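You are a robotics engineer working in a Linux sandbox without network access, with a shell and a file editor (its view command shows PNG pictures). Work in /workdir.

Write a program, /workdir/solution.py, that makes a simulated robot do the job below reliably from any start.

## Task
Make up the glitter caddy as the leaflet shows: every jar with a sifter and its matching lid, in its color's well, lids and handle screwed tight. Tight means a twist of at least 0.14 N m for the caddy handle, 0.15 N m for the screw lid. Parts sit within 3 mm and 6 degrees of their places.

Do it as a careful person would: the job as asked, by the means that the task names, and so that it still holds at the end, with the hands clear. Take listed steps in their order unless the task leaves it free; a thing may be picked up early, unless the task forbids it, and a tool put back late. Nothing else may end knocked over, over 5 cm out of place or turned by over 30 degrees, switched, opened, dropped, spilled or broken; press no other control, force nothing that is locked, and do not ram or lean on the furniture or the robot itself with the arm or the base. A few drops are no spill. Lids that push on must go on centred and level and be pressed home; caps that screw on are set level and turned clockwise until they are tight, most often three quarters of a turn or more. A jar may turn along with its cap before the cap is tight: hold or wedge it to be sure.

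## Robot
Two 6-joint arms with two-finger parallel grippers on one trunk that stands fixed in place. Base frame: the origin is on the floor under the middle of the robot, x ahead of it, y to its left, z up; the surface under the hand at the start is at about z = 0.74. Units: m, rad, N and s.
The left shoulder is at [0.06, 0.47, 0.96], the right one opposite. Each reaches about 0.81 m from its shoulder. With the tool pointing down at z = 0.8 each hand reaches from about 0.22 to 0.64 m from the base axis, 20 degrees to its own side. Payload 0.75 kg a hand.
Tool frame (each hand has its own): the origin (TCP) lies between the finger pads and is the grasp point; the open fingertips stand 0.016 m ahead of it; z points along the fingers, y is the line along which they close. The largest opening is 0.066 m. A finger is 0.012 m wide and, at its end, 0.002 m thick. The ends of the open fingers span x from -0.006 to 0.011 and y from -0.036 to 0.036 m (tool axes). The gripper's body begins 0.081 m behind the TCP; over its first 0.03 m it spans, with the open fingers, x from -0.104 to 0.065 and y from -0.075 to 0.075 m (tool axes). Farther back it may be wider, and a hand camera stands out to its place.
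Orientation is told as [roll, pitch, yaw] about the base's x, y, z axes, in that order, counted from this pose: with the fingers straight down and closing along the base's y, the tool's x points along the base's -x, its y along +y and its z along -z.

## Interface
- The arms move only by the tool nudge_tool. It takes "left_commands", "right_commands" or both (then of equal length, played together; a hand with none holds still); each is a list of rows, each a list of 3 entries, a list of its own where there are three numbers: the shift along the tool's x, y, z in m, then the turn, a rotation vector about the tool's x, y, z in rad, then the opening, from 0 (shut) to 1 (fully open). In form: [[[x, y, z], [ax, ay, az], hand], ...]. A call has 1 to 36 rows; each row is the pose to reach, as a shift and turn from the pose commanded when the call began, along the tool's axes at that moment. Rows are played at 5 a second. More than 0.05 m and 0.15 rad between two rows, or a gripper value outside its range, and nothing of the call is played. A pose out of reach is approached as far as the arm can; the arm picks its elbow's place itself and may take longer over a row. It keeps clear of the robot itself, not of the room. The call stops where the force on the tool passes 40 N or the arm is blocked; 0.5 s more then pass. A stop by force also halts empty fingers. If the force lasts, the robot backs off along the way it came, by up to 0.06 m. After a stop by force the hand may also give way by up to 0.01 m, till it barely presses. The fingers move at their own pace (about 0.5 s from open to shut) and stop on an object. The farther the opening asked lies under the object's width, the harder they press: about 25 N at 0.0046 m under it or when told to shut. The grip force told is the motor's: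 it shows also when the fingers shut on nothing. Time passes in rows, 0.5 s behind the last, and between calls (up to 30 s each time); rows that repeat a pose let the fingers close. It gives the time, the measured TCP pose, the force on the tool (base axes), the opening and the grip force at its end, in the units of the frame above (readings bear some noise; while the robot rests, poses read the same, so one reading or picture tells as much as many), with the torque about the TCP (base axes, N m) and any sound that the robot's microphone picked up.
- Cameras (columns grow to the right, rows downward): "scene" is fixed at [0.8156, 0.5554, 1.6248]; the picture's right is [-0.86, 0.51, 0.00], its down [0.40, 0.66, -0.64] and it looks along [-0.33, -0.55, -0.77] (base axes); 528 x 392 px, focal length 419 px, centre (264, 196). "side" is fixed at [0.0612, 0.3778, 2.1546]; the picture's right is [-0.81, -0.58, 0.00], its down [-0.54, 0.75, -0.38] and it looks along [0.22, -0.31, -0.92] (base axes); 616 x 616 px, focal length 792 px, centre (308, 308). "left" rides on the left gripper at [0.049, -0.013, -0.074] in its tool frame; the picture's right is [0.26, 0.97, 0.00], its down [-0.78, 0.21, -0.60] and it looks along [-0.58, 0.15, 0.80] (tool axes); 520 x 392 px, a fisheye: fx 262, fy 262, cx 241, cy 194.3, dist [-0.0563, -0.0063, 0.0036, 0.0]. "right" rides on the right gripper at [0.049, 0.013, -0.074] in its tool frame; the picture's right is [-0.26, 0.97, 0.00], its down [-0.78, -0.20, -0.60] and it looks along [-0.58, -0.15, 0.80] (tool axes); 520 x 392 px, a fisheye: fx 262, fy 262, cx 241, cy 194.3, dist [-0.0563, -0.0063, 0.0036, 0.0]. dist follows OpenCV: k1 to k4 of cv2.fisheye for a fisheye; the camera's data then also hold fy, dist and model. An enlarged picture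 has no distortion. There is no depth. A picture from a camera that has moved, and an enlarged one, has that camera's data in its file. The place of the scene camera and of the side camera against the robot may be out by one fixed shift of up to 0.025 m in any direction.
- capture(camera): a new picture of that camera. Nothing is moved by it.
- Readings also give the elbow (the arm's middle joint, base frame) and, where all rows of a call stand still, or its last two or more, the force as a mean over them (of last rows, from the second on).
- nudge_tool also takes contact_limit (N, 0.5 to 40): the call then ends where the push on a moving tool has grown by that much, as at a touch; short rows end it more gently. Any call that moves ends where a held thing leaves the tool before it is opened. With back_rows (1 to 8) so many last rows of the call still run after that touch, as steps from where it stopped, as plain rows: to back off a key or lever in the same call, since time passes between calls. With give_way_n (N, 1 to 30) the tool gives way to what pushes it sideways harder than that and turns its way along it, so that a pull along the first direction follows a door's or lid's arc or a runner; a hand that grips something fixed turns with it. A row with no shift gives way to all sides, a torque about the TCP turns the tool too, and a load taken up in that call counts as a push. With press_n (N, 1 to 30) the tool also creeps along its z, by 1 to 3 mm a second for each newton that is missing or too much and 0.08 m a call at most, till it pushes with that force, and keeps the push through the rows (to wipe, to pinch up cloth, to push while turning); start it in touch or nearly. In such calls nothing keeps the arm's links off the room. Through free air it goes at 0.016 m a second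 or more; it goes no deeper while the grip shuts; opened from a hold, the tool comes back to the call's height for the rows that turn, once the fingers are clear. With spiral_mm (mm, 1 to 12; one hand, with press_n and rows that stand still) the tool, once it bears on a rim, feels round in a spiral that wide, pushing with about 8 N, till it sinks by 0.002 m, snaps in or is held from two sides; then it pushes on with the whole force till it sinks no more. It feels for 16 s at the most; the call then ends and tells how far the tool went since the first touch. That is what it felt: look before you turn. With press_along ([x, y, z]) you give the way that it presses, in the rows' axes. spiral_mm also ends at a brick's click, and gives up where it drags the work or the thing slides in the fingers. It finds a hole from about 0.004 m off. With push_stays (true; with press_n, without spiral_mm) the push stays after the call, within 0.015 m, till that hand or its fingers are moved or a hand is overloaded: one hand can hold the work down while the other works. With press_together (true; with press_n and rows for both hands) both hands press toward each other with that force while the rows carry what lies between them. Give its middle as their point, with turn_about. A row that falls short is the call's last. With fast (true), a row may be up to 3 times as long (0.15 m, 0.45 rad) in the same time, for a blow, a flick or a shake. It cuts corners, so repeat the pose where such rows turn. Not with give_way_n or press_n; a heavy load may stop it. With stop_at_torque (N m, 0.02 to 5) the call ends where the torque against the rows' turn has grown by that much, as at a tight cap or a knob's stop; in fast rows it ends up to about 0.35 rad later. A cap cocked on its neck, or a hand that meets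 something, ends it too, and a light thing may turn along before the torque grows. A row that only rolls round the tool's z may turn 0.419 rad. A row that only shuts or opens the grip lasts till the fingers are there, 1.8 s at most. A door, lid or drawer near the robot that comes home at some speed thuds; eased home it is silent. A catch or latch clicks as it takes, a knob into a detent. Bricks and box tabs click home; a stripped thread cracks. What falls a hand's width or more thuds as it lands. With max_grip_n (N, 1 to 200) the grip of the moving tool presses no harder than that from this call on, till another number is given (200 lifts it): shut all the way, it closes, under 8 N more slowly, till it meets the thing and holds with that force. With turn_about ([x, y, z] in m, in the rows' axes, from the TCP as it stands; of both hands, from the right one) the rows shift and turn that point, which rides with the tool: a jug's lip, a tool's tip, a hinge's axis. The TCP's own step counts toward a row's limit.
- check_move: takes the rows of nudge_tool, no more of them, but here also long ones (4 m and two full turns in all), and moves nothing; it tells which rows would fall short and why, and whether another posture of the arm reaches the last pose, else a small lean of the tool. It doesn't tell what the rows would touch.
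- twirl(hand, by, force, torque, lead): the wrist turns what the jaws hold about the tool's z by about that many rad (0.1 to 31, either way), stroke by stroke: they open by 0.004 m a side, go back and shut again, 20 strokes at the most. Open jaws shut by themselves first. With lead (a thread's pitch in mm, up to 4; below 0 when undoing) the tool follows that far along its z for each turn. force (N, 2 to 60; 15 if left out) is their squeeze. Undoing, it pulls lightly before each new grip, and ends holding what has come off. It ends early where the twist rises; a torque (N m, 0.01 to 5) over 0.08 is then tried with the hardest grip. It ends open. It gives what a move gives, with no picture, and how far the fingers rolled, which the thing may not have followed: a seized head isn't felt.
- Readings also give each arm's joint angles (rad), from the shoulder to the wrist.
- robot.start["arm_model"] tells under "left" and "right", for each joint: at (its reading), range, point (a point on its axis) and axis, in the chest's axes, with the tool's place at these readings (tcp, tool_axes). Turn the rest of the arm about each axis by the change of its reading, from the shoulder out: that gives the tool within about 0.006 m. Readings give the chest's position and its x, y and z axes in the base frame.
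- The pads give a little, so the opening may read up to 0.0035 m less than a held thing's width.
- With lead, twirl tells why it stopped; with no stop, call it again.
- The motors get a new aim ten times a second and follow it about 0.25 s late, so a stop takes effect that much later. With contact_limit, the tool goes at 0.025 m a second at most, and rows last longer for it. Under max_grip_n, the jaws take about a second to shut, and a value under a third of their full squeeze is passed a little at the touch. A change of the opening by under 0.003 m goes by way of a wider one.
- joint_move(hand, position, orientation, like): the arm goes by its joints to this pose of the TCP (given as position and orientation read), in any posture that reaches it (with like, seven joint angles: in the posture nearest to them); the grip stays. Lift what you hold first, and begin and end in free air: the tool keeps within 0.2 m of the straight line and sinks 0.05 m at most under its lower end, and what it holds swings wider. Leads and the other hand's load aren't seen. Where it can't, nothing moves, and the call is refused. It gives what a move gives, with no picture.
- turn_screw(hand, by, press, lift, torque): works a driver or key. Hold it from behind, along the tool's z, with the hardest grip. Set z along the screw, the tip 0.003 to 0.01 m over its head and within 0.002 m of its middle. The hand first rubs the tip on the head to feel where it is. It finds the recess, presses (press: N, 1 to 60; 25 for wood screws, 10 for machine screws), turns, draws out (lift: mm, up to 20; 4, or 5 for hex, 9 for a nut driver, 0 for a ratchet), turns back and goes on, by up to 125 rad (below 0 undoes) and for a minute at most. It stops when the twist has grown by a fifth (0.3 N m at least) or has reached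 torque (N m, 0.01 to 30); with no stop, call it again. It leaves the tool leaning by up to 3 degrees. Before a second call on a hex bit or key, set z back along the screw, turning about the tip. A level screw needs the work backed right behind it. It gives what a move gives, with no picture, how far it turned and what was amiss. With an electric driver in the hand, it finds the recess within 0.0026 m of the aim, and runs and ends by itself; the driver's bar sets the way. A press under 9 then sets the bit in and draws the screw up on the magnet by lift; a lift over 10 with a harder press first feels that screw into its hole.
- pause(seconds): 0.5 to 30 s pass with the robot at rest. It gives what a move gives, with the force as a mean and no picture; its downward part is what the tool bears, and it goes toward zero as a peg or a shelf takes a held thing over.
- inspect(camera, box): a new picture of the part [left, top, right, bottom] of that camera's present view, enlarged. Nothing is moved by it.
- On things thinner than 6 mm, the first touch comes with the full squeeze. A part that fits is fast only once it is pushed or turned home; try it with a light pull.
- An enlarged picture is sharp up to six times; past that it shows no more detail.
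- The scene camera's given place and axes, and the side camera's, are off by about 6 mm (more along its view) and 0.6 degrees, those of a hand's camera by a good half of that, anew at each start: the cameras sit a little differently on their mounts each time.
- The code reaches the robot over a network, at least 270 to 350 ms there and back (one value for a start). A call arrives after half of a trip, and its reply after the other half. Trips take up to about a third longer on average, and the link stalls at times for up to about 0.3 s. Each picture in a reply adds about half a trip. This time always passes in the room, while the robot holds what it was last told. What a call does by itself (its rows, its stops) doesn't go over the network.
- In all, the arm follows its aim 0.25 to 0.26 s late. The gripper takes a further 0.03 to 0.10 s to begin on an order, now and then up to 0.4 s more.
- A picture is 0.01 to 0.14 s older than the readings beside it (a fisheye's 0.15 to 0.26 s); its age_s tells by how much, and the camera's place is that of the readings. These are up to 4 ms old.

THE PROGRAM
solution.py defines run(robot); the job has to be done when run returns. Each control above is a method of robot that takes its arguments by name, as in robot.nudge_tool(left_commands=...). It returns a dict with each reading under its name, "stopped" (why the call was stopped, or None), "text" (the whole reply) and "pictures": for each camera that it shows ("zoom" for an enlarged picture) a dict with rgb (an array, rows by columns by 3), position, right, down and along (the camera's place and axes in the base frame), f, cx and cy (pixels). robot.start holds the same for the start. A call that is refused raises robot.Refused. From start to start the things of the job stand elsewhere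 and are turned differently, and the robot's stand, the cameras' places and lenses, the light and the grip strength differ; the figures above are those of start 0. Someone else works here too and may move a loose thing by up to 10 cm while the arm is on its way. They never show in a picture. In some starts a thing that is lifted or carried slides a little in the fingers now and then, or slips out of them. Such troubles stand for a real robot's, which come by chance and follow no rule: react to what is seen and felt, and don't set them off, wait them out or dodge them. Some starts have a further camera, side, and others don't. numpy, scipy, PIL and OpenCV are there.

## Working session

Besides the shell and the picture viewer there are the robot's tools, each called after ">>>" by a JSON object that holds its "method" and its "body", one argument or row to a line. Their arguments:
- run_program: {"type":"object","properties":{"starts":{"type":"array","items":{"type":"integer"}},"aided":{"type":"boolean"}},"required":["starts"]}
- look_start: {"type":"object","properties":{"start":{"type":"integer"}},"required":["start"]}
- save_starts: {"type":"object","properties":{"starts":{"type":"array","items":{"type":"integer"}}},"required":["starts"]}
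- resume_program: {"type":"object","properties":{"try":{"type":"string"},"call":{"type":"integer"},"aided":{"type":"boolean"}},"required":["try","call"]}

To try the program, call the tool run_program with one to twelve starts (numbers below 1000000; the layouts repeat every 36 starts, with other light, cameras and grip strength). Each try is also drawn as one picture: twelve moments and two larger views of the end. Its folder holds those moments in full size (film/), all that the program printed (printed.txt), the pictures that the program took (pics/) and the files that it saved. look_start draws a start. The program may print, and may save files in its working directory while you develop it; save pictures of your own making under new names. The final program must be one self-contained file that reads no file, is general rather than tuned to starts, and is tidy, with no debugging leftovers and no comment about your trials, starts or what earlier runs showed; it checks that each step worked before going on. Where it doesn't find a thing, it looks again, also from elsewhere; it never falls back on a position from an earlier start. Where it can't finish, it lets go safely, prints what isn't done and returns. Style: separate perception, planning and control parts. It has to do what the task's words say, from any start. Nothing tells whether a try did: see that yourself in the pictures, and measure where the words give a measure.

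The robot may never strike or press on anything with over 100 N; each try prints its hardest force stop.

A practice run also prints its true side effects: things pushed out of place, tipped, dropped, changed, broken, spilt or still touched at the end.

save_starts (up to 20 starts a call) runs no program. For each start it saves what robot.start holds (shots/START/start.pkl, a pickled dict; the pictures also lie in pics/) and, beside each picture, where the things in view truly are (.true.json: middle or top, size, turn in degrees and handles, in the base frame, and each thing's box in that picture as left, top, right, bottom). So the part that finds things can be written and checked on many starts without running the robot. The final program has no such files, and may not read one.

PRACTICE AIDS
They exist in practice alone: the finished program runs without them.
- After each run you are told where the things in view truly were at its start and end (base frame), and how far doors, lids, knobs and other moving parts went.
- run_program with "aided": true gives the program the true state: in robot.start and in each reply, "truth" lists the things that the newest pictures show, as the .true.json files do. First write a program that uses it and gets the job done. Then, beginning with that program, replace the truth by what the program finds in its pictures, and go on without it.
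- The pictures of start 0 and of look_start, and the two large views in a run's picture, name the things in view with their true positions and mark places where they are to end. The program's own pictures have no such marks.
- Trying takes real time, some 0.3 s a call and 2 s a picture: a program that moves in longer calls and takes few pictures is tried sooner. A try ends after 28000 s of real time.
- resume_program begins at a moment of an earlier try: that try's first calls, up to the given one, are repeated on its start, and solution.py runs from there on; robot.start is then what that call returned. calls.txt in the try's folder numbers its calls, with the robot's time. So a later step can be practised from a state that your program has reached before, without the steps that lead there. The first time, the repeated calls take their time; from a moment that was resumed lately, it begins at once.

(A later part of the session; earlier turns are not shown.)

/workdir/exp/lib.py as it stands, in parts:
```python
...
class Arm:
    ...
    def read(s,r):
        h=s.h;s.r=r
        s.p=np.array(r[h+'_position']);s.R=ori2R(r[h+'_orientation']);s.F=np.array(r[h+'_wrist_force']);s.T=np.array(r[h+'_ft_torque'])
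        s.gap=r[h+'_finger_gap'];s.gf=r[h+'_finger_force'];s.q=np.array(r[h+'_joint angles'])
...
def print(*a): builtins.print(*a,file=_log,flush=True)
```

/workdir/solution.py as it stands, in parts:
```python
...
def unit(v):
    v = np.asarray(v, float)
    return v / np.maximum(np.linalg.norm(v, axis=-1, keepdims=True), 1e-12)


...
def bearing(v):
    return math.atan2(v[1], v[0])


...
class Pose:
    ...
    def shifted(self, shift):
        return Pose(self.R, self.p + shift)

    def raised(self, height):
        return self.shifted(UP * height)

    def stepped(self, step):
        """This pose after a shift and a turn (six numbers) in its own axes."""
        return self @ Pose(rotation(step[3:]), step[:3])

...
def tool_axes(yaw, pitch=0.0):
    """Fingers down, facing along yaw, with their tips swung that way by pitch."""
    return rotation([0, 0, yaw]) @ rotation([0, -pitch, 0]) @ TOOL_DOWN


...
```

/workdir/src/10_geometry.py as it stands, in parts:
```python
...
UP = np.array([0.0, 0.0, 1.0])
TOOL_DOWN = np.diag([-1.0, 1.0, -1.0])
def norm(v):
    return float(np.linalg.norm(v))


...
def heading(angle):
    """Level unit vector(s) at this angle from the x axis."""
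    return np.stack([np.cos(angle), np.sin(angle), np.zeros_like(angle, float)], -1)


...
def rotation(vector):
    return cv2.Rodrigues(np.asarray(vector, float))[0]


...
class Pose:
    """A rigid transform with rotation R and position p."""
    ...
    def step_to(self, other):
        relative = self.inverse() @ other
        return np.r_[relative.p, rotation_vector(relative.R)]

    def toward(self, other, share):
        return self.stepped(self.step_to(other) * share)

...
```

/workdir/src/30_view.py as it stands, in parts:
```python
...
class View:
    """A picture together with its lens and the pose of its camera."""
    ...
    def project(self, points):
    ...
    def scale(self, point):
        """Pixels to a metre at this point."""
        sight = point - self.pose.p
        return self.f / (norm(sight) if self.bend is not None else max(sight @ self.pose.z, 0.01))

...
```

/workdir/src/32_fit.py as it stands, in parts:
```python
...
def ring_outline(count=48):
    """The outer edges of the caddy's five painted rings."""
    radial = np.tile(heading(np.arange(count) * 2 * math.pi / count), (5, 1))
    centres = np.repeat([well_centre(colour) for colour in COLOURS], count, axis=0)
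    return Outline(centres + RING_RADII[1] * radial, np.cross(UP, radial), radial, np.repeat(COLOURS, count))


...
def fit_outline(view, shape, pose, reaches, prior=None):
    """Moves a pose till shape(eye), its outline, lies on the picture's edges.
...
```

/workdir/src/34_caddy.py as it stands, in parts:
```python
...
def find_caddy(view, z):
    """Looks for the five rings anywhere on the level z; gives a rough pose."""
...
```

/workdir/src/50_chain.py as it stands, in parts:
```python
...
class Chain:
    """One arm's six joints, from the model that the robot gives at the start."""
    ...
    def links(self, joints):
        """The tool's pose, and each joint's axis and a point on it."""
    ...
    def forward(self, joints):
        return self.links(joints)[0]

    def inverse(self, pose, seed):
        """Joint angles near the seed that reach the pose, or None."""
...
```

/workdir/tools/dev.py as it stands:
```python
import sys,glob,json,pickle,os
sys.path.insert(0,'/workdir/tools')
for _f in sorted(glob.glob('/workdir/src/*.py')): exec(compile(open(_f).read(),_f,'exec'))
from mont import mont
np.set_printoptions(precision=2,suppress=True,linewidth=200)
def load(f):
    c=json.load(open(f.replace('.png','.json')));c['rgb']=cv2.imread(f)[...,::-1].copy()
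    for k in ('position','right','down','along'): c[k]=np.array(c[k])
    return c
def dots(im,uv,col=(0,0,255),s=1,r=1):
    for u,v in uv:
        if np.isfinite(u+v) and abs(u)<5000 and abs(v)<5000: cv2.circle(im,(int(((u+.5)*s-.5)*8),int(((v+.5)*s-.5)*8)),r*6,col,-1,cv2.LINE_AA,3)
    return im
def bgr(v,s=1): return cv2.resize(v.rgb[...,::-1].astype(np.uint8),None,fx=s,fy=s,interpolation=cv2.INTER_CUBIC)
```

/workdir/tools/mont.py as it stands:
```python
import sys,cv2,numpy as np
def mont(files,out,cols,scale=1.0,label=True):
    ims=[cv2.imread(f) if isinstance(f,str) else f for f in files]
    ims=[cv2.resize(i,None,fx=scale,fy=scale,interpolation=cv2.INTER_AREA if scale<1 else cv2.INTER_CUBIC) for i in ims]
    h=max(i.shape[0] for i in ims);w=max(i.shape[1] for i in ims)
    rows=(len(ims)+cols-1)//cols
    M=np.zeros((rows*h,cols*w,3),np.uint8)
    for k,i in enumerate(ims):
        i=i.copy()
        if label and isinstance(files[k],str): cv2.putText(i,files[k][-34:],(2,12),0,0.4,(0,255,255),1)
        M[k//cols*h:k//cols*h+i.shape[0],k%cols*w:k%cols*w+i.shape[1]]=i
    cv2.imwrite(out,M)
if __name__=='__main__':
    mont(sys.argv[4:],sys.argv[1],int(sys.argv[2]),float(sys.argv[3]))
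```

>>> {"method": "run_program", "body": {
  "starts": [34,18],
  "aided": true
}}

```text
start 34: the program ran to its end; ended at 80 s after 59 calls; force stops 0; side effects: none; picture: runs/009_start34/film.png
truly, at the start (base frame, m): caddy base middle [0.495, 0.034, 0.765], turned 8.0 degrees; sifter middle [0.505, 0.206, 0.756], turned 26.0 degrees; sealed glitter jar middle [0.513, 0.429, 0.776], turned 6.0 degrees; sifter middle [0.394, 0.202, 0.756], turned 118.0 degrees; sealed glitter jar middle [0.341, 0.139, 0.776], turned 7.0 degrees; sifter middle [0.308, -0.319, 0.756], turned -171.0 degrees; sealed glitter jar middle [0.503, 0.312, 0.776], turned -46.0 degrees; sifter middle [0.539, -0.332, 0.756], turned -91.0 degrees; sealed glitter jar middle [0.299, 0.017, 0.776], turned -85.0 degrees; sifter middle [0.604, -0.402, 0.756], turned -172.0 degrees; sealed glitter jar middle [0.314, 0.3, 0.776], turned -1.0 degrees; caddy handle middle [0.546, -0.469, 0.796], turned 102.0 degrees; screw lid middle [0.333, -0.192, 0.759], turned -9.0 degrees; screw lid middle [0.47, -0.358, 0.759], turned -117.0 degrees; screw lid middle [0.586, -0.254, 0.759], turned -96.0 degrees; screw lid middle [0.45, -0.157, 0.759], turned 69.0 degrees
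truly, at the end (base frame, m): caddy base middle [0.495, 0.034, 0.765], turned 8.0 degrees; sifter middle [0.505, 0.206, 0.756], turned 26.0 degrees; sealed glitter jar middle [0.513, 0.429, 0.776], turned 6.0 degrees; sifter middle [0.394, 0.202, 0.756], turned 118.0 degrees; sealed glitter jar middle [0.341, 0.139, 0.776], turned 7.0 degrees; sifter middle [0.308, -0.319, 0.756], turned -171.0 degrees; sealed glitter jar middle [0.503, 0.312, 0.776], turned -46.0 degrees; sifter middle [0.539, -0.332, 0.756], turned -91.0 degrees; sealed glitter jar middle [0.299, 0.017, 0.776], turned -85.0 degrees; sifter middle [0.604, -0.402, 0.756], turned -172.0 degrees; sealed glitter jar middle [0.314, 0.3, 0.776], turned -1.0 degrees; caddy handle middle [0.546, -0.469, 0.796], turned 102.0 degrees; screw lid middle [0.333, -0.192, 0.759], turned -9.0 degrees; screw lid middle [0.47, -0.358, 0.759], turned -117.0 degrees; screw lid middle [0.586, -0.254, 0.759], turned -96.0 degrees; screw lid middle [0.45, -0.157, 0.759], turned 69.0 degrees

start 18: the program ran to its end; ended at 79 s after 59 calls; force stops 0; side effects: none; picture: runs/009_start18/film.png
truly, at the start (base frame, m): caddy base middle [0.506, -0.061, 0.765], turned -87.0 degrees; sifter middle [0.324, 0.15, 0.756], turned 66.0 degrees; sealed glitter jar middle [0.306, 0.316, 0.776], turned -90.0 degrees; sifter middle [0.396, 0.096, 0.756], turned 106.0 degrees; sealed glitter jar middle [0.559, 0.259, 0.776], turned 92.0 degrees; sifter middle [0.32, -0.231, 0.756], turned -1.0 degrees; sealed glitter jar middle [0.448, 0.378, 0.776], turned -116.0 degrees; sifter middle [0.297, -0.177, 0.756], turned 19.0 degrees; sealed glitter jar middle [0.401, 0.286, 0.776], turned -164.0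 degrees; sifter middle [0.548, -0.463, 0.756], turned -97.0 degrees; sealed glitter jar middle [0.303, -0.054, 0.776], turned -5.0 degrees; caddy handle middle [0.601, -0.38, 0.804], turned -26.0 degrees; screw lid middle [0.451, -0.387, 0.759], turned -96.0 degrees; screw lid middle [0.723, -0.308, 0.751], turned 67.0 degrees; screw lid middle [0.352, -0.437, 0.759], turned -16.0 degrees; screw lid middle [0.583, -0.219, 0.759], turned -42.0 degrees
truly, at the end (base frame, m): caddy base middle [0.506, -0.061, 0.765], turned -87.0 degrees; sifter middle [0.324, 0.15, 0.756], turned 66.0 degrees; sealed glitter jar middle [0.306, 0.316, 0.776], turned -90.0 degrees; sifter middle [0.396, 0.096, 0.756], turned 106.0 degrees; sealed glitter jar middle [0.559, 0.259, 0.776], turned 92.0 degrees; sifter middle [0.32, -0.231, 0.756], turned -1.0 degrees; sealed glitter jar middle [0.448, 0.378, 0.776], turned -116.0 degrees; sifter middle [0.297, -0.177, 0.756], turned 19.0 degrees; sealed glitter jar middle [0.401, 0.286, 0.776], turned -164.0 degrees; sifter middle [0.548, -0.463, 0.756], turned -97.0 degrees; sealed glitter jar middle [0.303, -0.054, 0.776], turned -5.0 degrees; caddy handle middle [0.601, -0.38, 0.804], turned -26.0 degrees; screw lid middle [0.451, -0.387, 0.759], turned -96.0 degrees; screw lid middle [0.723, -0.308, 0.751], turned 67.0 degrees; screw lid middle [0.352, -0.437, 0.759], turned -16.0 degrees; screw lid middle [0.583, -0.219, 0.759], turned -42.0 degrees
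```

```bash
cd /workdir && python3 -c "import matplotlib; print(matplotlib.__version__)"; cat > /tmp/p.py <<'EOF'
import pickle,numpy as np
np.set_printoptions(precision=2,suppress=True,linewidth=200)
L=pickle.load(open('runs/009_start34/log.pkl','rb'));M=pickle.load(open('runs/009_start18/log.pkl','rb'))
for a,b in zip(L,M): print('%5.1f'%a[1],' '.join('%.2f'%x for x in a[6:12]-a[:6]),'|',' '.join('%.0f'%x for x in a[12:15]),'|',' '.join('%.2f'%x for x in (b[6:12]-b[:6])[1:3]))
EOF
python3 /tmp/p.py
```

```text
  0.0 0.02 0.49 0.51 0.02 0.53 0.26 | -8 -8 -1 | 0.28 0.99
  0.3 -0.13 0.42 0.21 -0.13 0.12 0.11 | -4 -5 -0 | 0.27 0.52
  0.6 -0.28 0.18 0.14 -0.11 -0.06 -0.04 | 2 2 4 | 0.37 0.22
  0.9 -0.31 0.39 0.13 -0.03 -0.13 -0.19 | -1 -2 1 | 0.36 0.09
  1.2 -0.23 0.38 0.12 -0.06 -0.08 0.01 | -2 -2 1 | 0.46 0.14
  1.5 -0.10 0.42 -0.07 -0.21 -0.20 0.14 | 1 1 2 | 0.39 0.12
  1.8 -0.25 0.29 0.15 -0.19 -0.27 -0.01 | 1 1 2 | 0.49 0.11
  2.1 -0.23 0.28 0.02 -0.23 -0.22 0.01 | -0 0 2 | 0.36 0.04
  2.4 -0.26 0.21 0.23 -0.20 -0.34 -0.02 | 2 0 2 | 0.35 -0.20
  2.1 -0.11 0.51 0.42 -0.05 0.18 0.13 | -8 -9 0 | 0.76 0.04
  1.8 0.04 0.92 0.55 0.04 0.42 -0.01 | -3 -4 0 | 1.06 0.34
  1.5 0.19 1.22 0.73 0.07 0.20 0.03 | -3 -3 -0 | 1.36 0.41
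  1.2 0.17 1.41 0.75 -0.00 0.21 0.06 | 2 3 -2 | 1.66 0.20
  0.9 0.32 1.71 0.76 -0.14 0.27 0.21 | 0 -0 -3 | 1.85 0.21
  0.6 0.07 2.01 0.66 0.01 0.28 -0.10 | 2 2 -3 | 2.15 0.51
  0.3 0.22 2.02 0.84 0.04 0.12 0.05 | 1 1 -3 | 2.39 0.29
  0.0 0.14 2.32 0.46 0.14 0.41 -0.03 | 0 1 -3 | 2.35 0.42
 -0.3 -0.00 2.28 0.64 0.17 0.42 -0.16 | 2 2 -4 | 2.07 0.61
 -0.6 0.15 2.18 0.83 0.04 0.25 -0.01 | 1 2 -4 | 2.26 0.05
 -0.9 0.01 2.08 0.73 0.19 0.43 -0.26 | 2 2 -4 | 2.27 0.23
 -1.2 0.16 2.32 0.57 0.22 0.44 0.00 | 2 3 -4 | 2.34 0.25
 -1.5 0.20 1.87 0.64 0.08 0.11 0.04 | 6 5 -2 | 2.24 0.32
 -1.8 0.06 2.00 0.77 0.12 0.00 -0.10 | 6 6 -2 | 2.26 0.45
 -2.1 0.10 2.07 0.84 0.27 0.07 -0.06 | 4 4 -4 | 2.44 0.23
 -2.4 0.02 2.32 0.62 0.42 0.25 -0.14 | 2 1 -4 | 2.28 0.53
 -2.7 0.17 2.10 0.75 0.28 0.14 -0.05 | 1 1 -4 | 2.30 0.60
 -3.0 0.03 2.23 0.65 0.20 0.32 -0.24 | 1 2 -4 | 2.20 0.73
 -3.3 0.07 2.01 0.72 0.07 0.10 -0.09 | 4 5 -2 | 1.87 0.74
 -3.0 -0.08 1.71 0.42 0.15 -0.08 -0.24 | 3 3 -2 | 1.57 0.44
 -2.7 -0.23 1.41 0.12 0.05 -0.26 -0.39 | 4 5 -0 | 1.27 0.14
 -2.4 -0.27 1.11 0.22 -0.10 -0.33 -0.43 | 5 5 0 | 0.97 0.01
 -2.1 -0.19 0.81 0.32 -0.25 -0.22 -0.29 | 4 4 1 | 0.67 -0.17
 -1.8 -0.28 0.51 0.14 -0.17 -0.23 -0.33 | 2 2 1 | 0.48 -0.18
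 -1.5 -0.32 0.33 0.24 -0.14 -0.06 -0.36 | -1 -2 2 | 0.35 -0.08
 -1.2 -0.24 0.43 0.05 -0.29 -0.07 -0.23 | -0 -2 2 | 0.40 0.02
 -0.9 -0.33 0.53 0.15 -0.22 -0.02 -0.26 | -3 -3 0 | 0.27 0.23
 -0.6 -0.25 0.69 0.02 -0.19 0.37 -0.30 | -6 -6 -1 | 0.37 0.10
 -0.3 -0.29 0.39 -0.16 -0.11 0.07 -0.28 | 0 -0 2 | 0.64 -0.08
  0.0 -0.15 0.49 -0.23 -0.09 0.12 -0.20 | -0 -3 1 | 0.57 -0.27
  0.0 -0.15 0.60 -0.23 -0.09 0.24 -0.20 | -1 -2 2 | 0.57 -0.15
  0.0 -0.15 0.72 -0.23 -0.09 0.24 -0.20 | -1 -2 0 | 0.69 -0.15
  0.0 -0.15 0.72 -0.17 0.02 0.24 -0.20 | -1 -2 1 | 0.69 -0.09
  3.0 0.13 0.41 -0.08 -0.50 -0.30 -0.09 | 1 0 2 | 0.49 -0.00
  3.0 0.13 0.41 0.03 -0.16 -0.30 -0.04 | 0 -1 2 | 0.49 0.11
  0.0 -0.15 1.92 1.14 0.19 0.12 -0.14 | 1 2 -3 | 2.35 0.54
  0.0 -0.15 1.92 1.03 0.19 0.01 -0.14 | 1 1 -4 | 2.35 0.42
 -3.0 0.15 2.23 0.42 0.15 0.61 0.16 | 1 2 -3 | 2.60 0.04
 -3.0 0.15 2.23 0.36 0.03 0.61 0.16 | 1 2 -4 | 2.60 -0.19
  0.0 -0.04 0.37 -0.06 -0.26 -0.11 -0.14 | 0 1 2 | 0.57 -0.27
  0.0 -0.04 0.37 -0.06 -0.26 -0.11 -0.14 | 0 -0 2 | 0.69 -0.27
  6.0 -0.34 0.50 0.01 -0.06 -0.27 -0.22 | 1 0 2 | 0.24 -0.19
  0.0 0.02 2.09 1.03 0.02 0.12 0.49 | 1 2 -4 | 2.35 0.14
 -6.0 0.04 2.48 0.15 0.33 0.69 0.05 | 2 1 -3 | 2.16 0.69
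  0.0 -0.15 -0.03 0.11 -0.09 -0.28 -0.31 | 1 0 1 | 0.28 0.19
  3.0 -0.28 0.41 -0.25 0.01 -0.19 -0.32 | 1 1 2 | 0.55 -0.00
  0.0 0.25 2.38 0.46 0.02 0.30 0.20 | 2 3 -3 | 2.29 0.59
 -3.0 0.26 1.88 1.16 0.03 -0.08 0.16 | 3 2 -4 | 2.25 0.61
  0.0 -0.04 0.37 -0.06 -0.26 -0.16 -0.14 | 1 0 3 | 0.46 -0.09Traceback (most recent call last):
  File "<string>", line 1, in <module>
    import matplotlib; print(matplotlib.__version__)
    ^^^^^^^^^^^^^^^^^
ModuleNotFoundError: No module named 'matplotlib'
```

```bash
cd /workdir && cat > /tmp/p.py <<'EOF'
exec(open('/workdir/tools/dev.py').read())
rows=[]
for d in sorted(glob.glob('runs/008*')):
    log,am,b=pickle.load(open(d+'/log.pkl','rb'));K=Chain(am['right'],Pose(None,[0,0,.96]))
    for e0,e in zip(log[:25],log[1:26]):
        q=e['q'][K.MOVING];T=Pose(e['cR'],e['cp']);qc=K.inverse(T,q);qp=K.inverse(T.toward(Pose(e0['cR'],e0['cp']),.15),q)
        if qc is None or qp is None: continue
        _,A,P=K.links(q);tool=K.forward(q)
        pts=[(P[1]+P[2])/2,(P[2]+P[3])/2,P[4],tool.p-.1*tool.z]
        m=np.array([[A[j]@np.cross(p-P[j],-UP) for p in pts] for j in range(6)])
        rows.append((np.degrees(q-qc),np.degrees(qc-qp),m,d[-2:]))
print(K.points,K.axes,K.limits,K.zero)
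for j in range(6):
    R=[r for r in rows if abs(r[1][j])>.3]
    y=np.array([r[0][j] for r in R]);s=np.array([np.sign(r[1][j]) for r in R]);m=np.array([r[2][j][3] for r in R])
    X=np.c_[m,-s,-s*np.abs(m)]
    c=least_squares(lambda c:np.r_[X@c-y,c*.01],np.zeros(3),loss='soft_l1',f_scale=.2).x
    print(j,len(R),c,np.std(y),np.std(X@c-y),np.median(np.abs(X@c-y)),m.min(),m.max())
    if j in(1,2):
        for sg in(1,-1): print(sg,[(round(float(a),2),round(float(b),1)) for a,b in sorted(zip(m[s==sg],y[s==sg]))])
EOF
python3 /tmp/p.py
```

```text
[[ 0.06 -0.47  0.91]
 [ 0.06 -0.47  0.96]
 [ 0.16 -0.41  1.24]
 [ 0.32 -0.3   1.2 ]
 [ 0.41 -0.25  1.19]
 [ 0.4  -0.25  1.08]] [[ 0.    0.    1.  ]
 [-0.54  0.84  0.  ]
 [-0.54  0.84  0.  ]
 [ 0.82  0.53 -0.19]
 [-0.54  0.84 -0.  ]
 [-0.01 -0.01 -1.  ]] [[-3.05  3.05]
 [-1.82  1.22]
 [ 0.03  3.11]
 [-3.05  3.05]
 [-1.83  2.2 ]
 [-3.05  3.05]] [0.57 0.2  1.56 0.   1.4  0.57]
0 71 [0.   0.05 0.  ] 0.14545484874342274 0.13860691021573593 0.08753734587745486 0.0 0.0
1 68 [0.9  0.53 0.5 ] 0.7847162540598033 0.33642986951891757 0.16120010303654736 0.4039306899433723 0.5690468316791523
1 [(0.42, -0.5), (0.46, -0.4), (0.47, -0.6), (0.47, -0.2), (0.47, -0.7), (0.49, -0.2), (0.49, -0.4), (0.5, -0.5), (0.5, -0.8), (0.5, -0.7), (0.51, -0.3), (0.51, -0.4), (0.51, -0.6), (0.51, -0.4), (0.52, -0.5), (0.52, -0.4), (0.52, 0.1), (0.52, -0.3), (0.53, -0.3), (0.53, -0.3), (0.53, -0.3), (0.53, -0.6), (0.53, 0.1), (0.54, -0.5), (0.54, -0.1), (0.54, -0.3), (0.54, -0.5), (0.54, 1.3), (0.55, -0.2), (0.55, -0.3), (0.55, -0.2), (0.55, -0.3), (0.55, -0.3), (0.55, -0.2), (0.55, 0.4), (0.55, 0.4), (0.56, -0.6), (0.56, -0.3), (0.56, 0.2), (0.57, 0.2), (0.57, 0.1), (0.57, -0.8)]
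-1 [(0.4, 0.9), (0.4, 0.7), (0.41, 0.9), (0.41, 1.1), (0.42, 1.2), (0.44, 1.2), (0.44, 0.8), (0.44, 0.6), (0.44, 0.8), (0.45, 1.2), (0.45, 1.1), (0.46, 1.0), (0.46, 1.1), (0.46, 1.0), (0.47, 1.1), (0.47, 1.3), (0.48, 1.2), (0.48, 1.5), (0.49, 1.5), (0.49, 1.4), (0.49, 1.8), (0.5, 1.1), (0.5, 1.5), (0.5, 1.4), (0.53, 1.9), (0.55, 1.2)]
2 74 [-0.11  1.04 -1.86] 0.6254231390955195 0.4341162376952675 0.22401924913355664 0.28581288397846905 0.32101357793106655
1 [(0.29, -0.8), (0.29, -0.7), (0.29, -0.4), (0.29, -0.6), (0.3, -0.7), (0.3, -0.5), (0.3, -0.7), (0.3, -0.6), (0.3, -0.2), (0.3, -0.6), (0.3, 0.2), (0.31, -0.6), (0.31, -0.8), (0.31, -0.5), (0.31, -0.3), (0.31, -0.3), (0.31, -0.4), (0.31, -0.4), (0.31, -0.1), (0.31, -0.6), (0.31, -0.6), (0.31, -1.4), (0.31, -0.1), (0.31, -0.6), (0.32, -0.4), (0.32, -0.4), (0.32, -0.6), (0.32, -0.3), (0.32, -0.7), (0.32, -0.6), (0.32, -0.2)]
-1 [(0.29, 0.8), (0.29, -0.6), (0.29, 0.0), (0.29, -0.6), (0.29, 0.5), (0.29, -0.1), (0.3, 0.4), (0.3, 0.3), (0.3, 0.9), (0.3, 0.4), (0.3, 0.0), (0.3, 0.3), (0.3, 0.3), (0.3, 0.7), (0.3, 0.9), (0.3, 0.9), (0.3, 0.3), (0.3, 0.6), (0.3, 1.2), (0.3, 0.4), (0.3, 1.0), (0.31, -0.7), (0.31, 0.7), (0.31, 1.1), (0.31, 0.2), (0.31, 0.9), (0.31, 1.0), (0.31, -0.3), (0.31, 0.3), (0.31, 1.0), (0.31, 0.8), (0.31, -0.3), (0.31, 0.5), (0.31, 0.3), (0.31, 0.4), (0.31, 0.4), (0.31, 1.8), (0.32, -0.1), (0.32, 0.7), (0.32, 0.5), (0.32, 0.7), (0.32, -0.0), (0.32, -0.1)]
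3 64 [ -7.72   0.42 -10.82] 0.386856751033811 0.2933722491258848 0.2779063858926217 -0.030334468401646348 0.043608696573283395
4 71 [ 3.72  0.34 -4.67] 0.40144968735664954 0.290212847842983 0.19615391582002487 -0.009281029050165016 0.04395800919118817
5 74 [-0.2   0.25  0.06] 0.3378561040849259 0.24069443267315882 0.11996695648793743 -2.502057470469362e-05 6.338552812796604e-06
```

```bash
cd /workdir && python3 - <<'EOF'
import pickle
d=pickle.load(open('shots/0/start.pkl','rb'))
print(d['arm_model']['left']);print(d['text'][:1500])
EOF
cat > src/50_chain.py <<'EOF'
# ======================================================================
# Planning: the arm's kinematics
# ======================================================================

class Chain:
    """Waist, shoulder, elbow and a roll-pitch-roll wrist, sized from the robot's own model."""

    TOOL_IN_WRIST = np.array([[0.0, 0.0, 1.0], [0.0, 1.0, 0.0], [-1.0, 0.0, 0.0]])

    def __init__(self, model, chest):
        moving = [0, 1, 3, 4, 5, 6]
        at, points = np.array(model["at"])[moving], np.array(model["point"])[moving]
        upper = points[2] - points[1]
        self.shoulder = points[1] + chest
        self.upper = norm(upper)
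        self.fore = norm(points[4] - points[2])
        self.hand = norm(model["tcp"] - points[4])
        self.crank = math.atan2(upper[2], upper @ heading(at[0])) + at[1]
        self.limits = np.array(model["range"])[moving] + [0.1, -0.1]
        self.limits[3] = (-1.9, 1.9)
        self.limits[4, 0] = 0.25

    def links(self, joints):
        """The tool's pose, and each joint's axis and a point on it."""
        R, axes = np.eye(3), []
        for index, angle in zip((2, 1, 1, 0, 1, 0), joints - [0, 0, math.pi / 2, 0, 0, 0]):
            axes.append(R[:, index])
            R = R @ rotation(np.eye(3)[index] * angle)
        rise = self.crank - joints[1]
        elbow = self.shoulder + self.upper * (math.cos(rise) * heading(joints[0]) + math.sin(rise) * UP)
        wrist = elbow + self.fore * axes[3]
        tool = Pose(R @ self.TOOL_IN_WRIST, wrist + self.hand * axes[5])
        return tool, np.array(axes), np.array([self.shoulder, self.shoulder, elbow, wrist, wrist, wrist])

    def forward(self, joints):
        return self.links(joints)[0]

    def stretch(self, pose):
        """The wrist's distance from the shoulder, as a share of the arm's length."""
        return norm(pose.p - self.hand * pose.z - self.shoulder) / (self.upper + self.fore)

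    def inverse(self, pose):
        """The joint angles for a pose, whether or not they are allowed."""
        x, y, z = pose.p - self.hand * pose.z - self.shoulder
        span = min(math.hypot(x, y, z), self.upper + self.fore - 1e-6)
        at_shoulder = math.acos(min(1.0, (self.upper**2 + span**2 - self.fore**2) / (2 * self.upper * span)))
        at_elbow = math.acos(min(1.0, (self.upper**2 + self.fore**2 - span**2) / (2 * self.upper * self.fore)))
        waist, rise = math.atan2(y, x), math.atan2(z, math.hypot(x, y)) + at_shoulder
        droop = math.pi - at_elbow - rise
        M = (rotation(UP * waist) @ rotation([0, droop, 0])).T @ pose.R @ self.TOOL_IN_WRIST.T
        return np.array([waist, self.crank - rise, droop - self.crank + rise + math.pi / 2,
                         math.atan2(M[1, 0], -M[2, 0]), math.acos(min(1.0, M[0, 0])), math.atan2(M[0, 1], M[0, 2])])

    def reaches(self, pose):
        if not 0.25 < self.stretch(pose) < 0.975:
            return False
        joints = self.inverse(pose)
        return bool(np.all((joints > self.limits[:, 0]) & (joints < self.limits[:, 1])))


EOF
cat > /tmp/p.py <<'EOF'
exec(open('/workdir/tools/dev.py').read())
np.set_printoptions(precision=4)
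for d in sorted(glob.glob('runs/008*')):
    log,am,b=pickle.load(open(d+'/log.pkl','rb'));K=Chain(am['right'],[0,0,.96])
    print(K.shoulder,K.upper,K.fore,K.hand,K.crank)
    E=np.array([K.inverse(Pose(e['R'],e['p']))-e['q'][[0,1,3,4,5,6]] for e in log]);print(np.degrees(E.mean(0)),np.degrees(E.std(0)))
    print(max(norm(K.forward(K.inverse(Pose(e['R'],e['p']))).step_to(Pose(e['R'],e['p']))) for e in log))
    X=np.array([Pose(e['R'],e['p']).step_to(View(e['cam']).pose) for e in log]);print(np.median(X,0))
for s in (0,4,7,1001):
  d=pickle.load(open(f'shots/{s}/start.pkl','rb'))
  for h in('left','right'):
    print(s,h,Pose(Rotation.from_euler('xyz',d[h+'_orientation']).as_matrix()@TOOL_DOWN,d[h+'_position']).step_to(View(d['pictures'][h]).pose),d['pictures'][h]['cx'],d['pictures'][h]['cy'],d['chest position'])
EOF
python3 /tmp/p.py
```

```text
{'at': [1.08018, 0.44925, 0.0, 0.94876, 0.0007, 1.76139, 1.0753], 'range': [[-3.05433, 3.05433], [-1.81514, 1.22173], [0.0, 0.0], [0.03491, 3.10669], [-3.05433, 3.05433], [-1.8326, 2.19911], [-3.05433, 3.05433]], 'point': [[0.06, 0.47, -0.048], [0.06, 0.47, 0.0], [0.06, 0.47, 0.0], [0.1466, 0.3078, 0.2444], [0.2395, 0.134, 0.2788], [0.2859, 0.0471, 0.296], [0.2849, 0.0487, 0.1913]], 'axis': [[0.0, 0.0, -1.0], [0.8821, 0.4711, 0.0], [0.0, 0.0, 0.0], [0.8821, 0.4711, 0.0], [-0.4641, 0.8689, -0.172], [0.8821, 0.471, -0.0007], [0.009, -0.0153, 0.9998]], 'slides': [False, False, False, False, False, False, False], 'tcp': [0.2842, 0.0502, 0.0963], 'tool_axes': [[-1.0, 0.0043, 0.0082], [0.0044, 0.9999, 0.0153], [-0.0082, 0.0153, -0.9999]]}
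time_s: 0.0
left_position: [0.2842, 0.0502, 1.0563]
left_orientation: [0.016, 0.009, -0.003]
left_wrist_force: [0.2, 0.3, 0.8]
left_ft_torque: [0.02, -0.03, -0.01]
left_finger_gap: 0.066
left_finger_force: 0.0
left_joint angles: [1.08, 0.449, 0.0, 0.949, 0.0, 1.761, 1.075]
left_elbow: [0.1469, 0.3081, 1.204]
right_position: [0.4233, -0.354, 1.0274]
right_orientation: [-0.005, 0.014, 0.0]
right_wrist_force: [0.3, -1.4, -0.5]
right_ft_torque: [0.06, -0.02, -0.01]
right_finger_gap: 0.066
right_finger_force: 0.1
right_joint angles: [0.309, 0.087, 0.0, 1.573, -0.002, 1.497, 0.309]
right_elbow: [0.1413, -0.4441, 1.2538]
chest position: [-0.0001, 0.0001, 0.9598]
chest axes: [[1.0, 0.0, 0.0], [0.0, 1.0, 0.0], [0.0, 0.0, 1.0]]
[ 0.06 -0.47  0.96] 0.3058784889461827 0.3000154329363741 0.19972128078900359 1.3749344477152887
[ 0.0016 -0.0301  0.0596  0.0012 -0.0698  0.0619] [0.0351 0.0583 0.0806 0.0722 0.0648 0.0745]
4.378149849635445e-16
[ 0.0482  0.0119 -0.0742 -0.4476 -0.5834  1.76  ]
[ 0.06 -0.47  0.96] 0.3058364595662198 0.2999798993266049 0.19972443516004745 1.374854788487638
[ 0.0016 -0.0048  0.0155 -0.0072 -0.0673  0.0295] [0.0416 0.046  0.0664 0.0675 0.0639 0.0701]
5.529916881972421e-16
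[ 0.0482  0.0123 -0.074  -0.4493 -0.5827  1.76  ]
[ 0.06 -0.47  0.96] 0.3058997548217389 0.30000043333302034 0.19972866594457592 1.3748887435680408
[-0.0045 -0.0156  0.0387 -0.027  -0.0461  0.0661] [0.0438 0.0536 0.0738 0.0786 0.0581 0.081 ]
4.49152911851067e-16
[ 0.0492  0.0122 -0.0742 -0.4485 -0.5817  1.7585]
0 left [ 0.049  -0.0143 -0.0736 -0.5434 -0.4211  1.2668] 241.0 194.3 [-0.0001, 0.0001, 0.9598]
0 right [ 0.0479  0.0124 -0.0742 -0.4484 -0.5841  1.76  ] 241.0 194.3 [-0.0001, 0.0001, 0.9598]
4 left [ 0.0499 -0.0135 -0.0735 -0.5445 -0.4168  1.2628] 241.0 194.3 [-0.0001, -0.0002, 0.9601]
4 right [ 0.0485  0.0122 -0.0741 -0.4485 -0.5823  1.7586] 241.0 194.3 [-0.0001, -0.0002, 0.9601]
7 left [ 0.0493 -0.0138 -0.0741 -0.5424 -0.4193  1.2636] 241.0 194.3 [-0.0, 0.0001, 0.9601]
7 right [ 0.0482  0.012  -0.0744 -0.4477 -0.5815  1.7586] 241.0 194.3 [-0.0, 0.0001, 0.9601]
1001 left [ 0.0488 -0.0142 -0.0739 -0.5447 -0.4191  1.2641] 241.0 194.3 [-0.0, 0.0001, 0.96]
1001 right [ 0.0479  0.0126 -0.0742 -0.4479 -0.5834  1.7594] 241.0 194.3 [-0.0, 0.0001, 0.96]
```

```bash
cd /workdir && sed -i 's/self.crank = math.atan2(upper\[2\], upper @ heading(at\[0\])) + at\[1\]/self.handedness = model["axis"][0][2]\n        self.crank = math.atan2(upper[2], upper @ heading(self.handedness * at[0])) + at[1]/' src/50_chain.py && cat > /tmp/p.py <<'EOF'
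exec(open('/workdir/tools/dev.py').read())
np.set_printoptions(precision=3)
S=np.array([1000]*3+[57.3]*3)
for d in sorted(glob.glob('runs/008*')):
    log,am,b=pickle.load(open(d+'/log.pkl','rb'));K=Chain(am['right'],[0,0,.96])
    for name,f in (('tcp',lambda e:Pose(e['R'],e['p'])),('fk',lambda e:K.forward(e['q'][[0,1,3,4,5,6]]))):
        X=np.array([f(e).step_to(View(e['cam']).pose) for e in log])*S;print(name,np.median(X,0),1.48*np.median(abs(X-np.median(X,0)),0))
X={'left':[],'right':[]}
for s in range(40):
  d=pickle.load(open(f'shots/{s}/start.pkl','rb'))
  for h in X:
    K=Chain(d['arm_model'][h],[0,0,.96]);g=K.handedness
    X[h].append(K.forward(np.array(d[h+'_joint angles'])[[0,1,3,4,5,6]]*[g,1,1,g,1,g]).step_to(View(d['pictures'][h]).pose)*S)
for h in X: print(np.mean(X[h],0),np.std(X[h],0))
EOF
python3 /tmp/p.py
```

```text
tcp [ 48.163  11.926 -74.194 -25.645 -33.431 100.845] [0.337 0.233 0.32  0.118 0.101 0.086]
fk [ 48.173  12.003 -74.254 -25.703 -33.508 100.888] [0.387 0.488 0.584 0.132 0.117 0.093]
tcp [ 48.168  12.325 -74.026 -25.746 -33.39  100.845] [0.585 0.451 0.411 0.095 0.111 0.075]
fk [ 47.901  12.33  -73.929 -25.784 -33.448 100.864] [0.48  0.576 0.555 0.086 0.108 0.087]
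tcp [ 49.174  12.232 -74.193 -25.702 -33.334 100.764] [0.355 0.379 0.367 0.107 0.113 0.083]
fk [ 49.12   12.185 -74.15  -25.724 -33.372 100.825] [0.411 0.598 0.522 0.135 0.098 0.086]
[ 48.63  -12.978 -73.745 -31.187 -24.007  72.392] [1.184 0.974 0.314 0.059 0.076 0.074]
[ 48.499  12.918 -74.193 -25.727 -33.419 100.85 ] [0.648 0.745 0.474 0.093 0.053 0.078]
```

```bash
cd /workdir && cat > src/44_calibration.py <<'EOF'
# ======================================================================
# Perception: where the hands and their cameras truly are
# ======================================================================

class HandEye:
    """An arm's joint offsets and the seat of its camera on the gripper."""

    SPREAD = np.r_[[0.04] * 6, [0.004] * 3, [0.007] * 3]

    def __init__(self, chain):
        self.chain = chain
        self.errors = np.zeros(12)
        self.mounts = []

    @property
    def offsets(self):
        return self.errors[:6]

    @property
    def mount(self):
        """The camera's pose in the tool's frame."""
        return Pose().stepped(np.median(self.mounts, axis=0)).stepped(self.errors[6:])

    def view(self, picture, motors):
        view = View(picture)
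        view.eye, view.motors = self, motors
        view.told_mount = self.chain.forward(motors).inverse() @ view.told_pose
        self.mounts.append(Pose().step_to(view.told_mount))
        view.pose = self.camera(view, self.errors)
        return view

    def camera(self, view, errors):
        return self.chain.forward(view.motors + errors[:6]) @ view.told_mount.stepped(errors[6:])

    def sensitivity(self, joints, point):
        """How each error shifts and turns a thing seen at this point."""
        tool, axes, pivots = self.chain.links(joints)
        camera = tool @ self.mount
        axes = np.r_[axes, np.zeros((3, 3)), camera.R.T]
        shifts = np.cross(axes, point - np.r_[pivots, [camera.p] * 6])
        shifts[6:9] = camera.R.T
        return np.r_[shifts.T, axes.T]


def calibrate(eyes, sightings):
    """Sets the eyes' errors so that all sightings (view, caddy's pose in the camera) agree.

    Returns the caddy's pose."""
    first = sightings[0][0].pose @ sightings[0][1]
    level = Pose(rotation(UP * bearing(first.R[:, 0])), first.p)
    noise = np.r_[[0.0004] * 3, [0.003] * 3]

    def errors_of(values):
        return {eye: values[6 + 12 * i:18 + 12 * i] * HandEye.SPREAD for i, eye in enumerate(eyes)}

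    def residuals(values):
        caddy, errors = level.stepped(values[:6] * 0.01), errors_of(values)
        misses = [caddy.step_to(view.eye.camera(view, errors[view.eye]) @ seen) / noise for view, seen in sightings]
        return np.r_[np.ravel(misses), values[3:5] * 10, values[6:]]

    start = np.r_[np.zeros(6), np.ravel([eye.errors / HandEye.SPREAD for eye in eyes])]
    values = least_squares(residuals, start, loss="soft_l1", f_scale=2.0, ftol=1e-5).x
    for eye, errors in errors_of(values).items():
        eye.errors = errors
    return level.stepped(values[:6] * 0.01 * [1, 1, 1, 0, 0, 1])


EOF
cat > src/70_arm.py <<'EOF'
# ======================================================================
# Control: one arm
# ======================================================================

class Arm:
    """Moves one hand through true poses, allowing for its joints' offsets, sag and friction."""

    FULL_GAP = 0.066
    ROWS_PER_CALL = 36

    def __init__(self, robot, side):
        self.robot, self.side = robot, side
        self.chain = Chain(robot.start["arm_model"][side], np.round(robot.start["chest position"], 3))
        self.eye = HandEye(self.chain)
        self.opening = 1.0
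        self.command = None  # the motors' aim, unknown after a stop or a move by feel
        self._read(robot.start)
        self.eye.view(robot.start["pictures"][side], self.motors)

    def _read(self, reply):
        turn = Rotation.from_euler("xyz", reply[f"{self.side}_orientation"]).as_matrix()
        self.motors = self.chain.inverse(Pose(turn @ TOOL_DOWN, reply[f"{self.side}_position"]))
        self.gap = reply[f"{self.side}_finger_gap"]
        self.force = np.array(reply[f"{self.side}_wrist_force"])
        self.torque = np.array(reply[f"{self.side}_ft_torque"])
        self.text = reply["text"]

    @property
    def joints(self):
        return self.motors + self.eye.offsets

    @property
    def pose(self):
        return self.chain.forward(self.joints)

    def _nudge(self, steps, **options):
        rows = [[step[:3].tolist(), step[3:].tolist(), self.opening] for step in steps]
        reply = self.robot.nudge_tool(**{f"{self.side}_commands": rows}, **options)
        self._read(reply)
        if reply["stopped"] or "out of reach" in reply["text"]:
            self.command = None
        return not reply["stopped"]

    def _lag_limits(self, motors):
        """How far each joint trails its command while its angle rises, and while it falls."""
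        load = norm((self.chain.links(motors)[2][3] - self.chain.shoulder)[:2]) / 0.52
        return (np.radians([-0.1, 1.3 * load - 0.85, 0.0, -0.12, -0.15, -0.15]),
                np.radians([0.1, 1.9 * load**2, 0.4, 0.12, 0.25, 0.1]))

    def _commands(self, path):
        """Motor commands that take up each joint's slack along a path of true joint angles."""
        motors, lag = self.motors, self.motors - self.command
        for joints in path:
            change = joints - self.eye.offsets - motors
            motors = motors + change
            slack = np.where(change > 0, *self._lag_limits(motors)) - lag
            rate = np.where(slack * change < 0, 5.0, 0.1) * np.abs(change)
            lag = lag + np.clip(slack, -rate, rate)
            yield motors - lag

    def jump(self, pose):
        """A move by the joints, after which the motors' aim is known again."""
        command = self.chain.inverse(pose) - self.eye.offsets
        aim, sign = self.chain.forward(command), self.chain.handedness
        reply = self.robot.joint_move(
            hand=self.side, position=aim.p.tolist(),
            orientation=Rotation.from_matrix(aim.R @ TOOL_DOWN).as_euler("xyz").tolist(),
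            like=np.insert(command * [sign, 1, 1, sign, 1, sign], 2, 0.0).tolist())
        self._read(reply)
        self.command = None if reply["stopped"] else command

    def follow(self, path, stride=0.04, **options):
        """Goes through true joint angles and eases into the last; False if it was stopped."""
        stops = [self.command, *self._commands(path)]
        poses = [self.chain.forward(stop) for stop in stops]
        steps = np.array([a.step_to(b) for a, b in zip(poses, poses[1:])])
        lengths = np.maximum(np.linalg.norm(steps[:, :3], axis=1) / stride, np.linalg.norm(steps[:, 3:], axis=1) / 0.115)
        marks = np.r_[0, np.cumsum(lengths + 1e-6)]
        to_go = np.r_[np.arange(0.9, marks[-1], 1.0)[::-1], [d for d in (0.35, 0.1) if d < marks[-1]], 0]
        rows = list(np.column_stack([np.interp(marks[-1] - to_go, marks, joint) for joint in np.transpose(stops)]))
        while rows:
            aim = self.chain.forward(self.command)
            steps = [aim.step_to(self.chain.forward(row)) for row in rows[:self.ROWS_PER_CALL]]
            steps = list(itertools.takewhile(lambda step: norm(step[3:]) < 2.0, steps))
            self.command, rows = rows[len(steps) - 1], rows[len(steps):]
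            self._nudge(steps, **options)
            if self.command is None:
                return False
        return True

    def line(self, *poses):
        """Joint angles along straight lines from here through the poses."""
        path = []
        for a, b in zip((self.pose, *poses), poses):
            step = a.step_to(b)
            count = 1 + int(max(norm(step[:3]) / 0.015, norm(step[3:]) / 0.1))
            path += [self.chain.inverse(a.toward(b, (i + 1) / count)) for i in range(count)]
        return path

    def settle(self, pose, across=0.001, along=0.002, tries=4):
        """Corrects small misses till the hand rests at the pose."""
        for attempt in range(tries + 1):
            miss = self.pose.p - pose.p
            if norm(miss[:2]) < across and abs(miss[2]) < along:
                return True
            if attempt == tries or not self.follow([self.chain.inverse(pose)], stride=0.01):
                return False

    def grip(self, gap, force=None):
        self.opening = min(1.0, gap / self.FULL_GAP)
        self._nudge([np.zeros(6)] * 2, **({"max_grip_n": force} if force else {}))

    def capture(self):
        return self.eye.view(self.robot.capture(camera=self.side)["pictures"][self.side], self.motors)

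    def zoom(self, point, radius):
        """An enlarged picture of what lies within the radius of a point."""
        lens = View(self.robot.start["pictures"][self.side], self.pose @ self.eye.mount)
        half = min(radius * lens.scale(point), lens.height / 2)
        middle = np.clip(lens.project(point), half, np.array([lens.width, lens.height]) - half)
        reply = self.robot.inspect(camera=self.side, box=[int(v) for v in np.r_[middle - half, middle + half]])
        return self.eye.view(reply["pictures"]["zoom"], self.motors)


EOF
cat > exp/lib2.py <<'EOF'
import builtins,pickle,time
np.set_printoptions(precision=2,suppress=True,linewidth=200)
_log=open('log.txt','w')
def print(*a): builtins.print(*a,file=_log,flush=True)
class Spy:
    def __init__(s,robot): s.rb=robot;s.start=robot.start;s.Refused=robot.Refused;s.truth=robot.start.get('truth');s.n=0
    def __getattr__(s,name):
        def f(**k):
            r=getattr(s.rb,name)(**k);s.n+=1
            if r.get('truth'): s.truth=r['truth']
            h=k.get('hand') or ('left' if 'left_commands' in k else 'right' if 'right_commands' in k else None)
            o={a:b for a,b in k.items() if a not in('left_commands','right_commands','position','orientation','like','hand')}
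            if h and h+'_position' in r:
                ex=[l for l in r['text'].split('\n') if not l.startswith(('left_','right_','chest','time_s'))]
                print(' #%d'%s.n,name[:5],h[0],len(k.get(h+'_commands',[])),o or '','t%.0f'%r['time_s'],np.round(np.array(r[h+'_position'])*1000,1),'F',np.round(r[h+'_wrist_force']),'T',np.array(r[h+'_ft_torque']),'gap %.1f/%.0f'%(r[h+'_finger_gap']*1000,r[h+'_finger_force']),r['stopped'] or '',ex or '')
            return r
        return f
def ts(t): return '%s %s yaw %s tilt %s'%(t['name'][-6:],t['centre'],t['yaw'],t['tilt'])
def views_for(arm,C,count):
    ch=arm.chain;az=bearing(C-ch.shoulder);cands=[]
    for pitch,roll,spin,dist in itertools.product((0,.35,.7,1.0),(-.35,0,.35),(-1.6,-.8,0,.8,1.6),(.2,.28,.36)):
        R=tool_axes(az,pitch)@rotation([roll,0,0])@rotation([0,0,spin]);m=arm.eye.mount
        T=Pose(R,C-R@(m.p+dist*unit(m.z+.6*UP)))
        if ch.reaches(T) and .86<T.p[2]<1.1 and T.p[0]<C[0]+.02:
            q=ch.inverse(T);J=np.c_[arm.eye.sensitivity(q,C)*HandEye.SPREAD,np.diag([.05,.05,.05,0,0,.1])]/np.r_[[.0004]*3,[.003]*3][:,None]
            cands.append((q,J.T@J))
    H=np.eye(18);out=[]
    for k in range(count):
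        q,h=cands.pop(int(np.argmax([np.linalg.slogdet(H+c[1])[1] for c in cands])));H=H+h;out.append(q)
    print(len(cands),np.sqrt(np.diag(np.linalg.inv(H)))[:12]*HandEye.SPREAD*np.r_[[57.3]*6,[1000]*3,[57.3]*3])
    return sorted(out,key=lambda q:q[5])
def jpath(a,b): return list(np.linspace(a,b,2+int(np.abs(a-b).max()/.1))[1:])
def travel(arm,T,z=.92,above=.0):
    if arm.command is None: arm.jump(arm.pose.raised(.01))
    A=arm.pose;A=A.raised(max(0,z-A.p[2]));B=T.raised(max(0,z-T.p[2]));ch=arm.chain
    def pull(P):
        s=ch.stretch(P)
        if s>.975: w=P.p-ch.hand*P.z-ch.shoulder;h=math.sqrt((.975*.606)**2-w[2]**2);P=P.shifted(unit(w*[1,1,0])*(h-norm(w[:2])))
        return P
    A=pull(A);B=pull(B)
    return arm.follow(arm.line(A)+jpath(ch.inverse(A),ch.inverse(B))+[ch.inverse(B.toward(T,k/6)) for k in range(1,7)])
def park(arm):
    s=arm.chain.shoulder;travel(arm,Pose(tool_axes(0),[.36,s[1],1.0]),1.0)
def setup(robot,file=None):
    rb=Spy(robot);L,R=Arm(rb,'left'),Arm(rb,'right')
    if file is not None:
        L.eye.errors,R.eye.errors=np.array(file);return rb,L,R
    b=rb.truth[0];R0=rotation([0,0,np.radians(b['yaw']+90)]);C=Pose(R0,np.array(b['centre'])+[0,0,.005]-.0059*R0[:,0]);S=[];o=ring_outline()
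    park(R)
    for a in (L,R):
        if a.command is None: a.jump(a.pose)
        for q in views_for(a,C.p,6):
            a.follow(jpath(a.joints,q));v=a.zoom(C.p,.12)
            F=fit_outline(v,lambda e:o,find_caddy(v,.77),[.012,.008,.005,.003,.002,.0015,.0015]);print('sup',F.support,F.visible)
            if F.support>.7: S.append((v,v.pose.inverse()@F.pose))
        park(a)
    t=time.time();P=calibrate([L.eye,R.eye],S);print('cal',time.time()-t,C.step_to(P)*[1e3,1e3,1e3,57,57,57])
    for v,s in S: print(P.step_to(v.eye.camera(v,v.eye.errors)@s)*[1e3,1e3,1e3,57,57,57])
    for a in (L,R): print(a.eye.errors*np.r_[[57.3]*6,[1000]*3,[57.3]*3])
    print('CAL=',[np.round(a.eye.errors,5).tolist() for a in (L,R)])
    return rb,L,R
def caddy(rb):
    b=rb.truth[0];R0=rotation([0,0,np.radians(b['yaw']+90)]);return Pose(R0,np.array(b['centre'])+[0,0,.005]-.0059*R0[:,0])
EOF
cat > exp/e5.py <<'EOF'
def run(robot):
    rb,L,R=setup(robot)
EOF
cat src/*.py exp/lib2.py exp/e5.py > solution.py && python3 -c "import solution"
```

```text
(no output)
```

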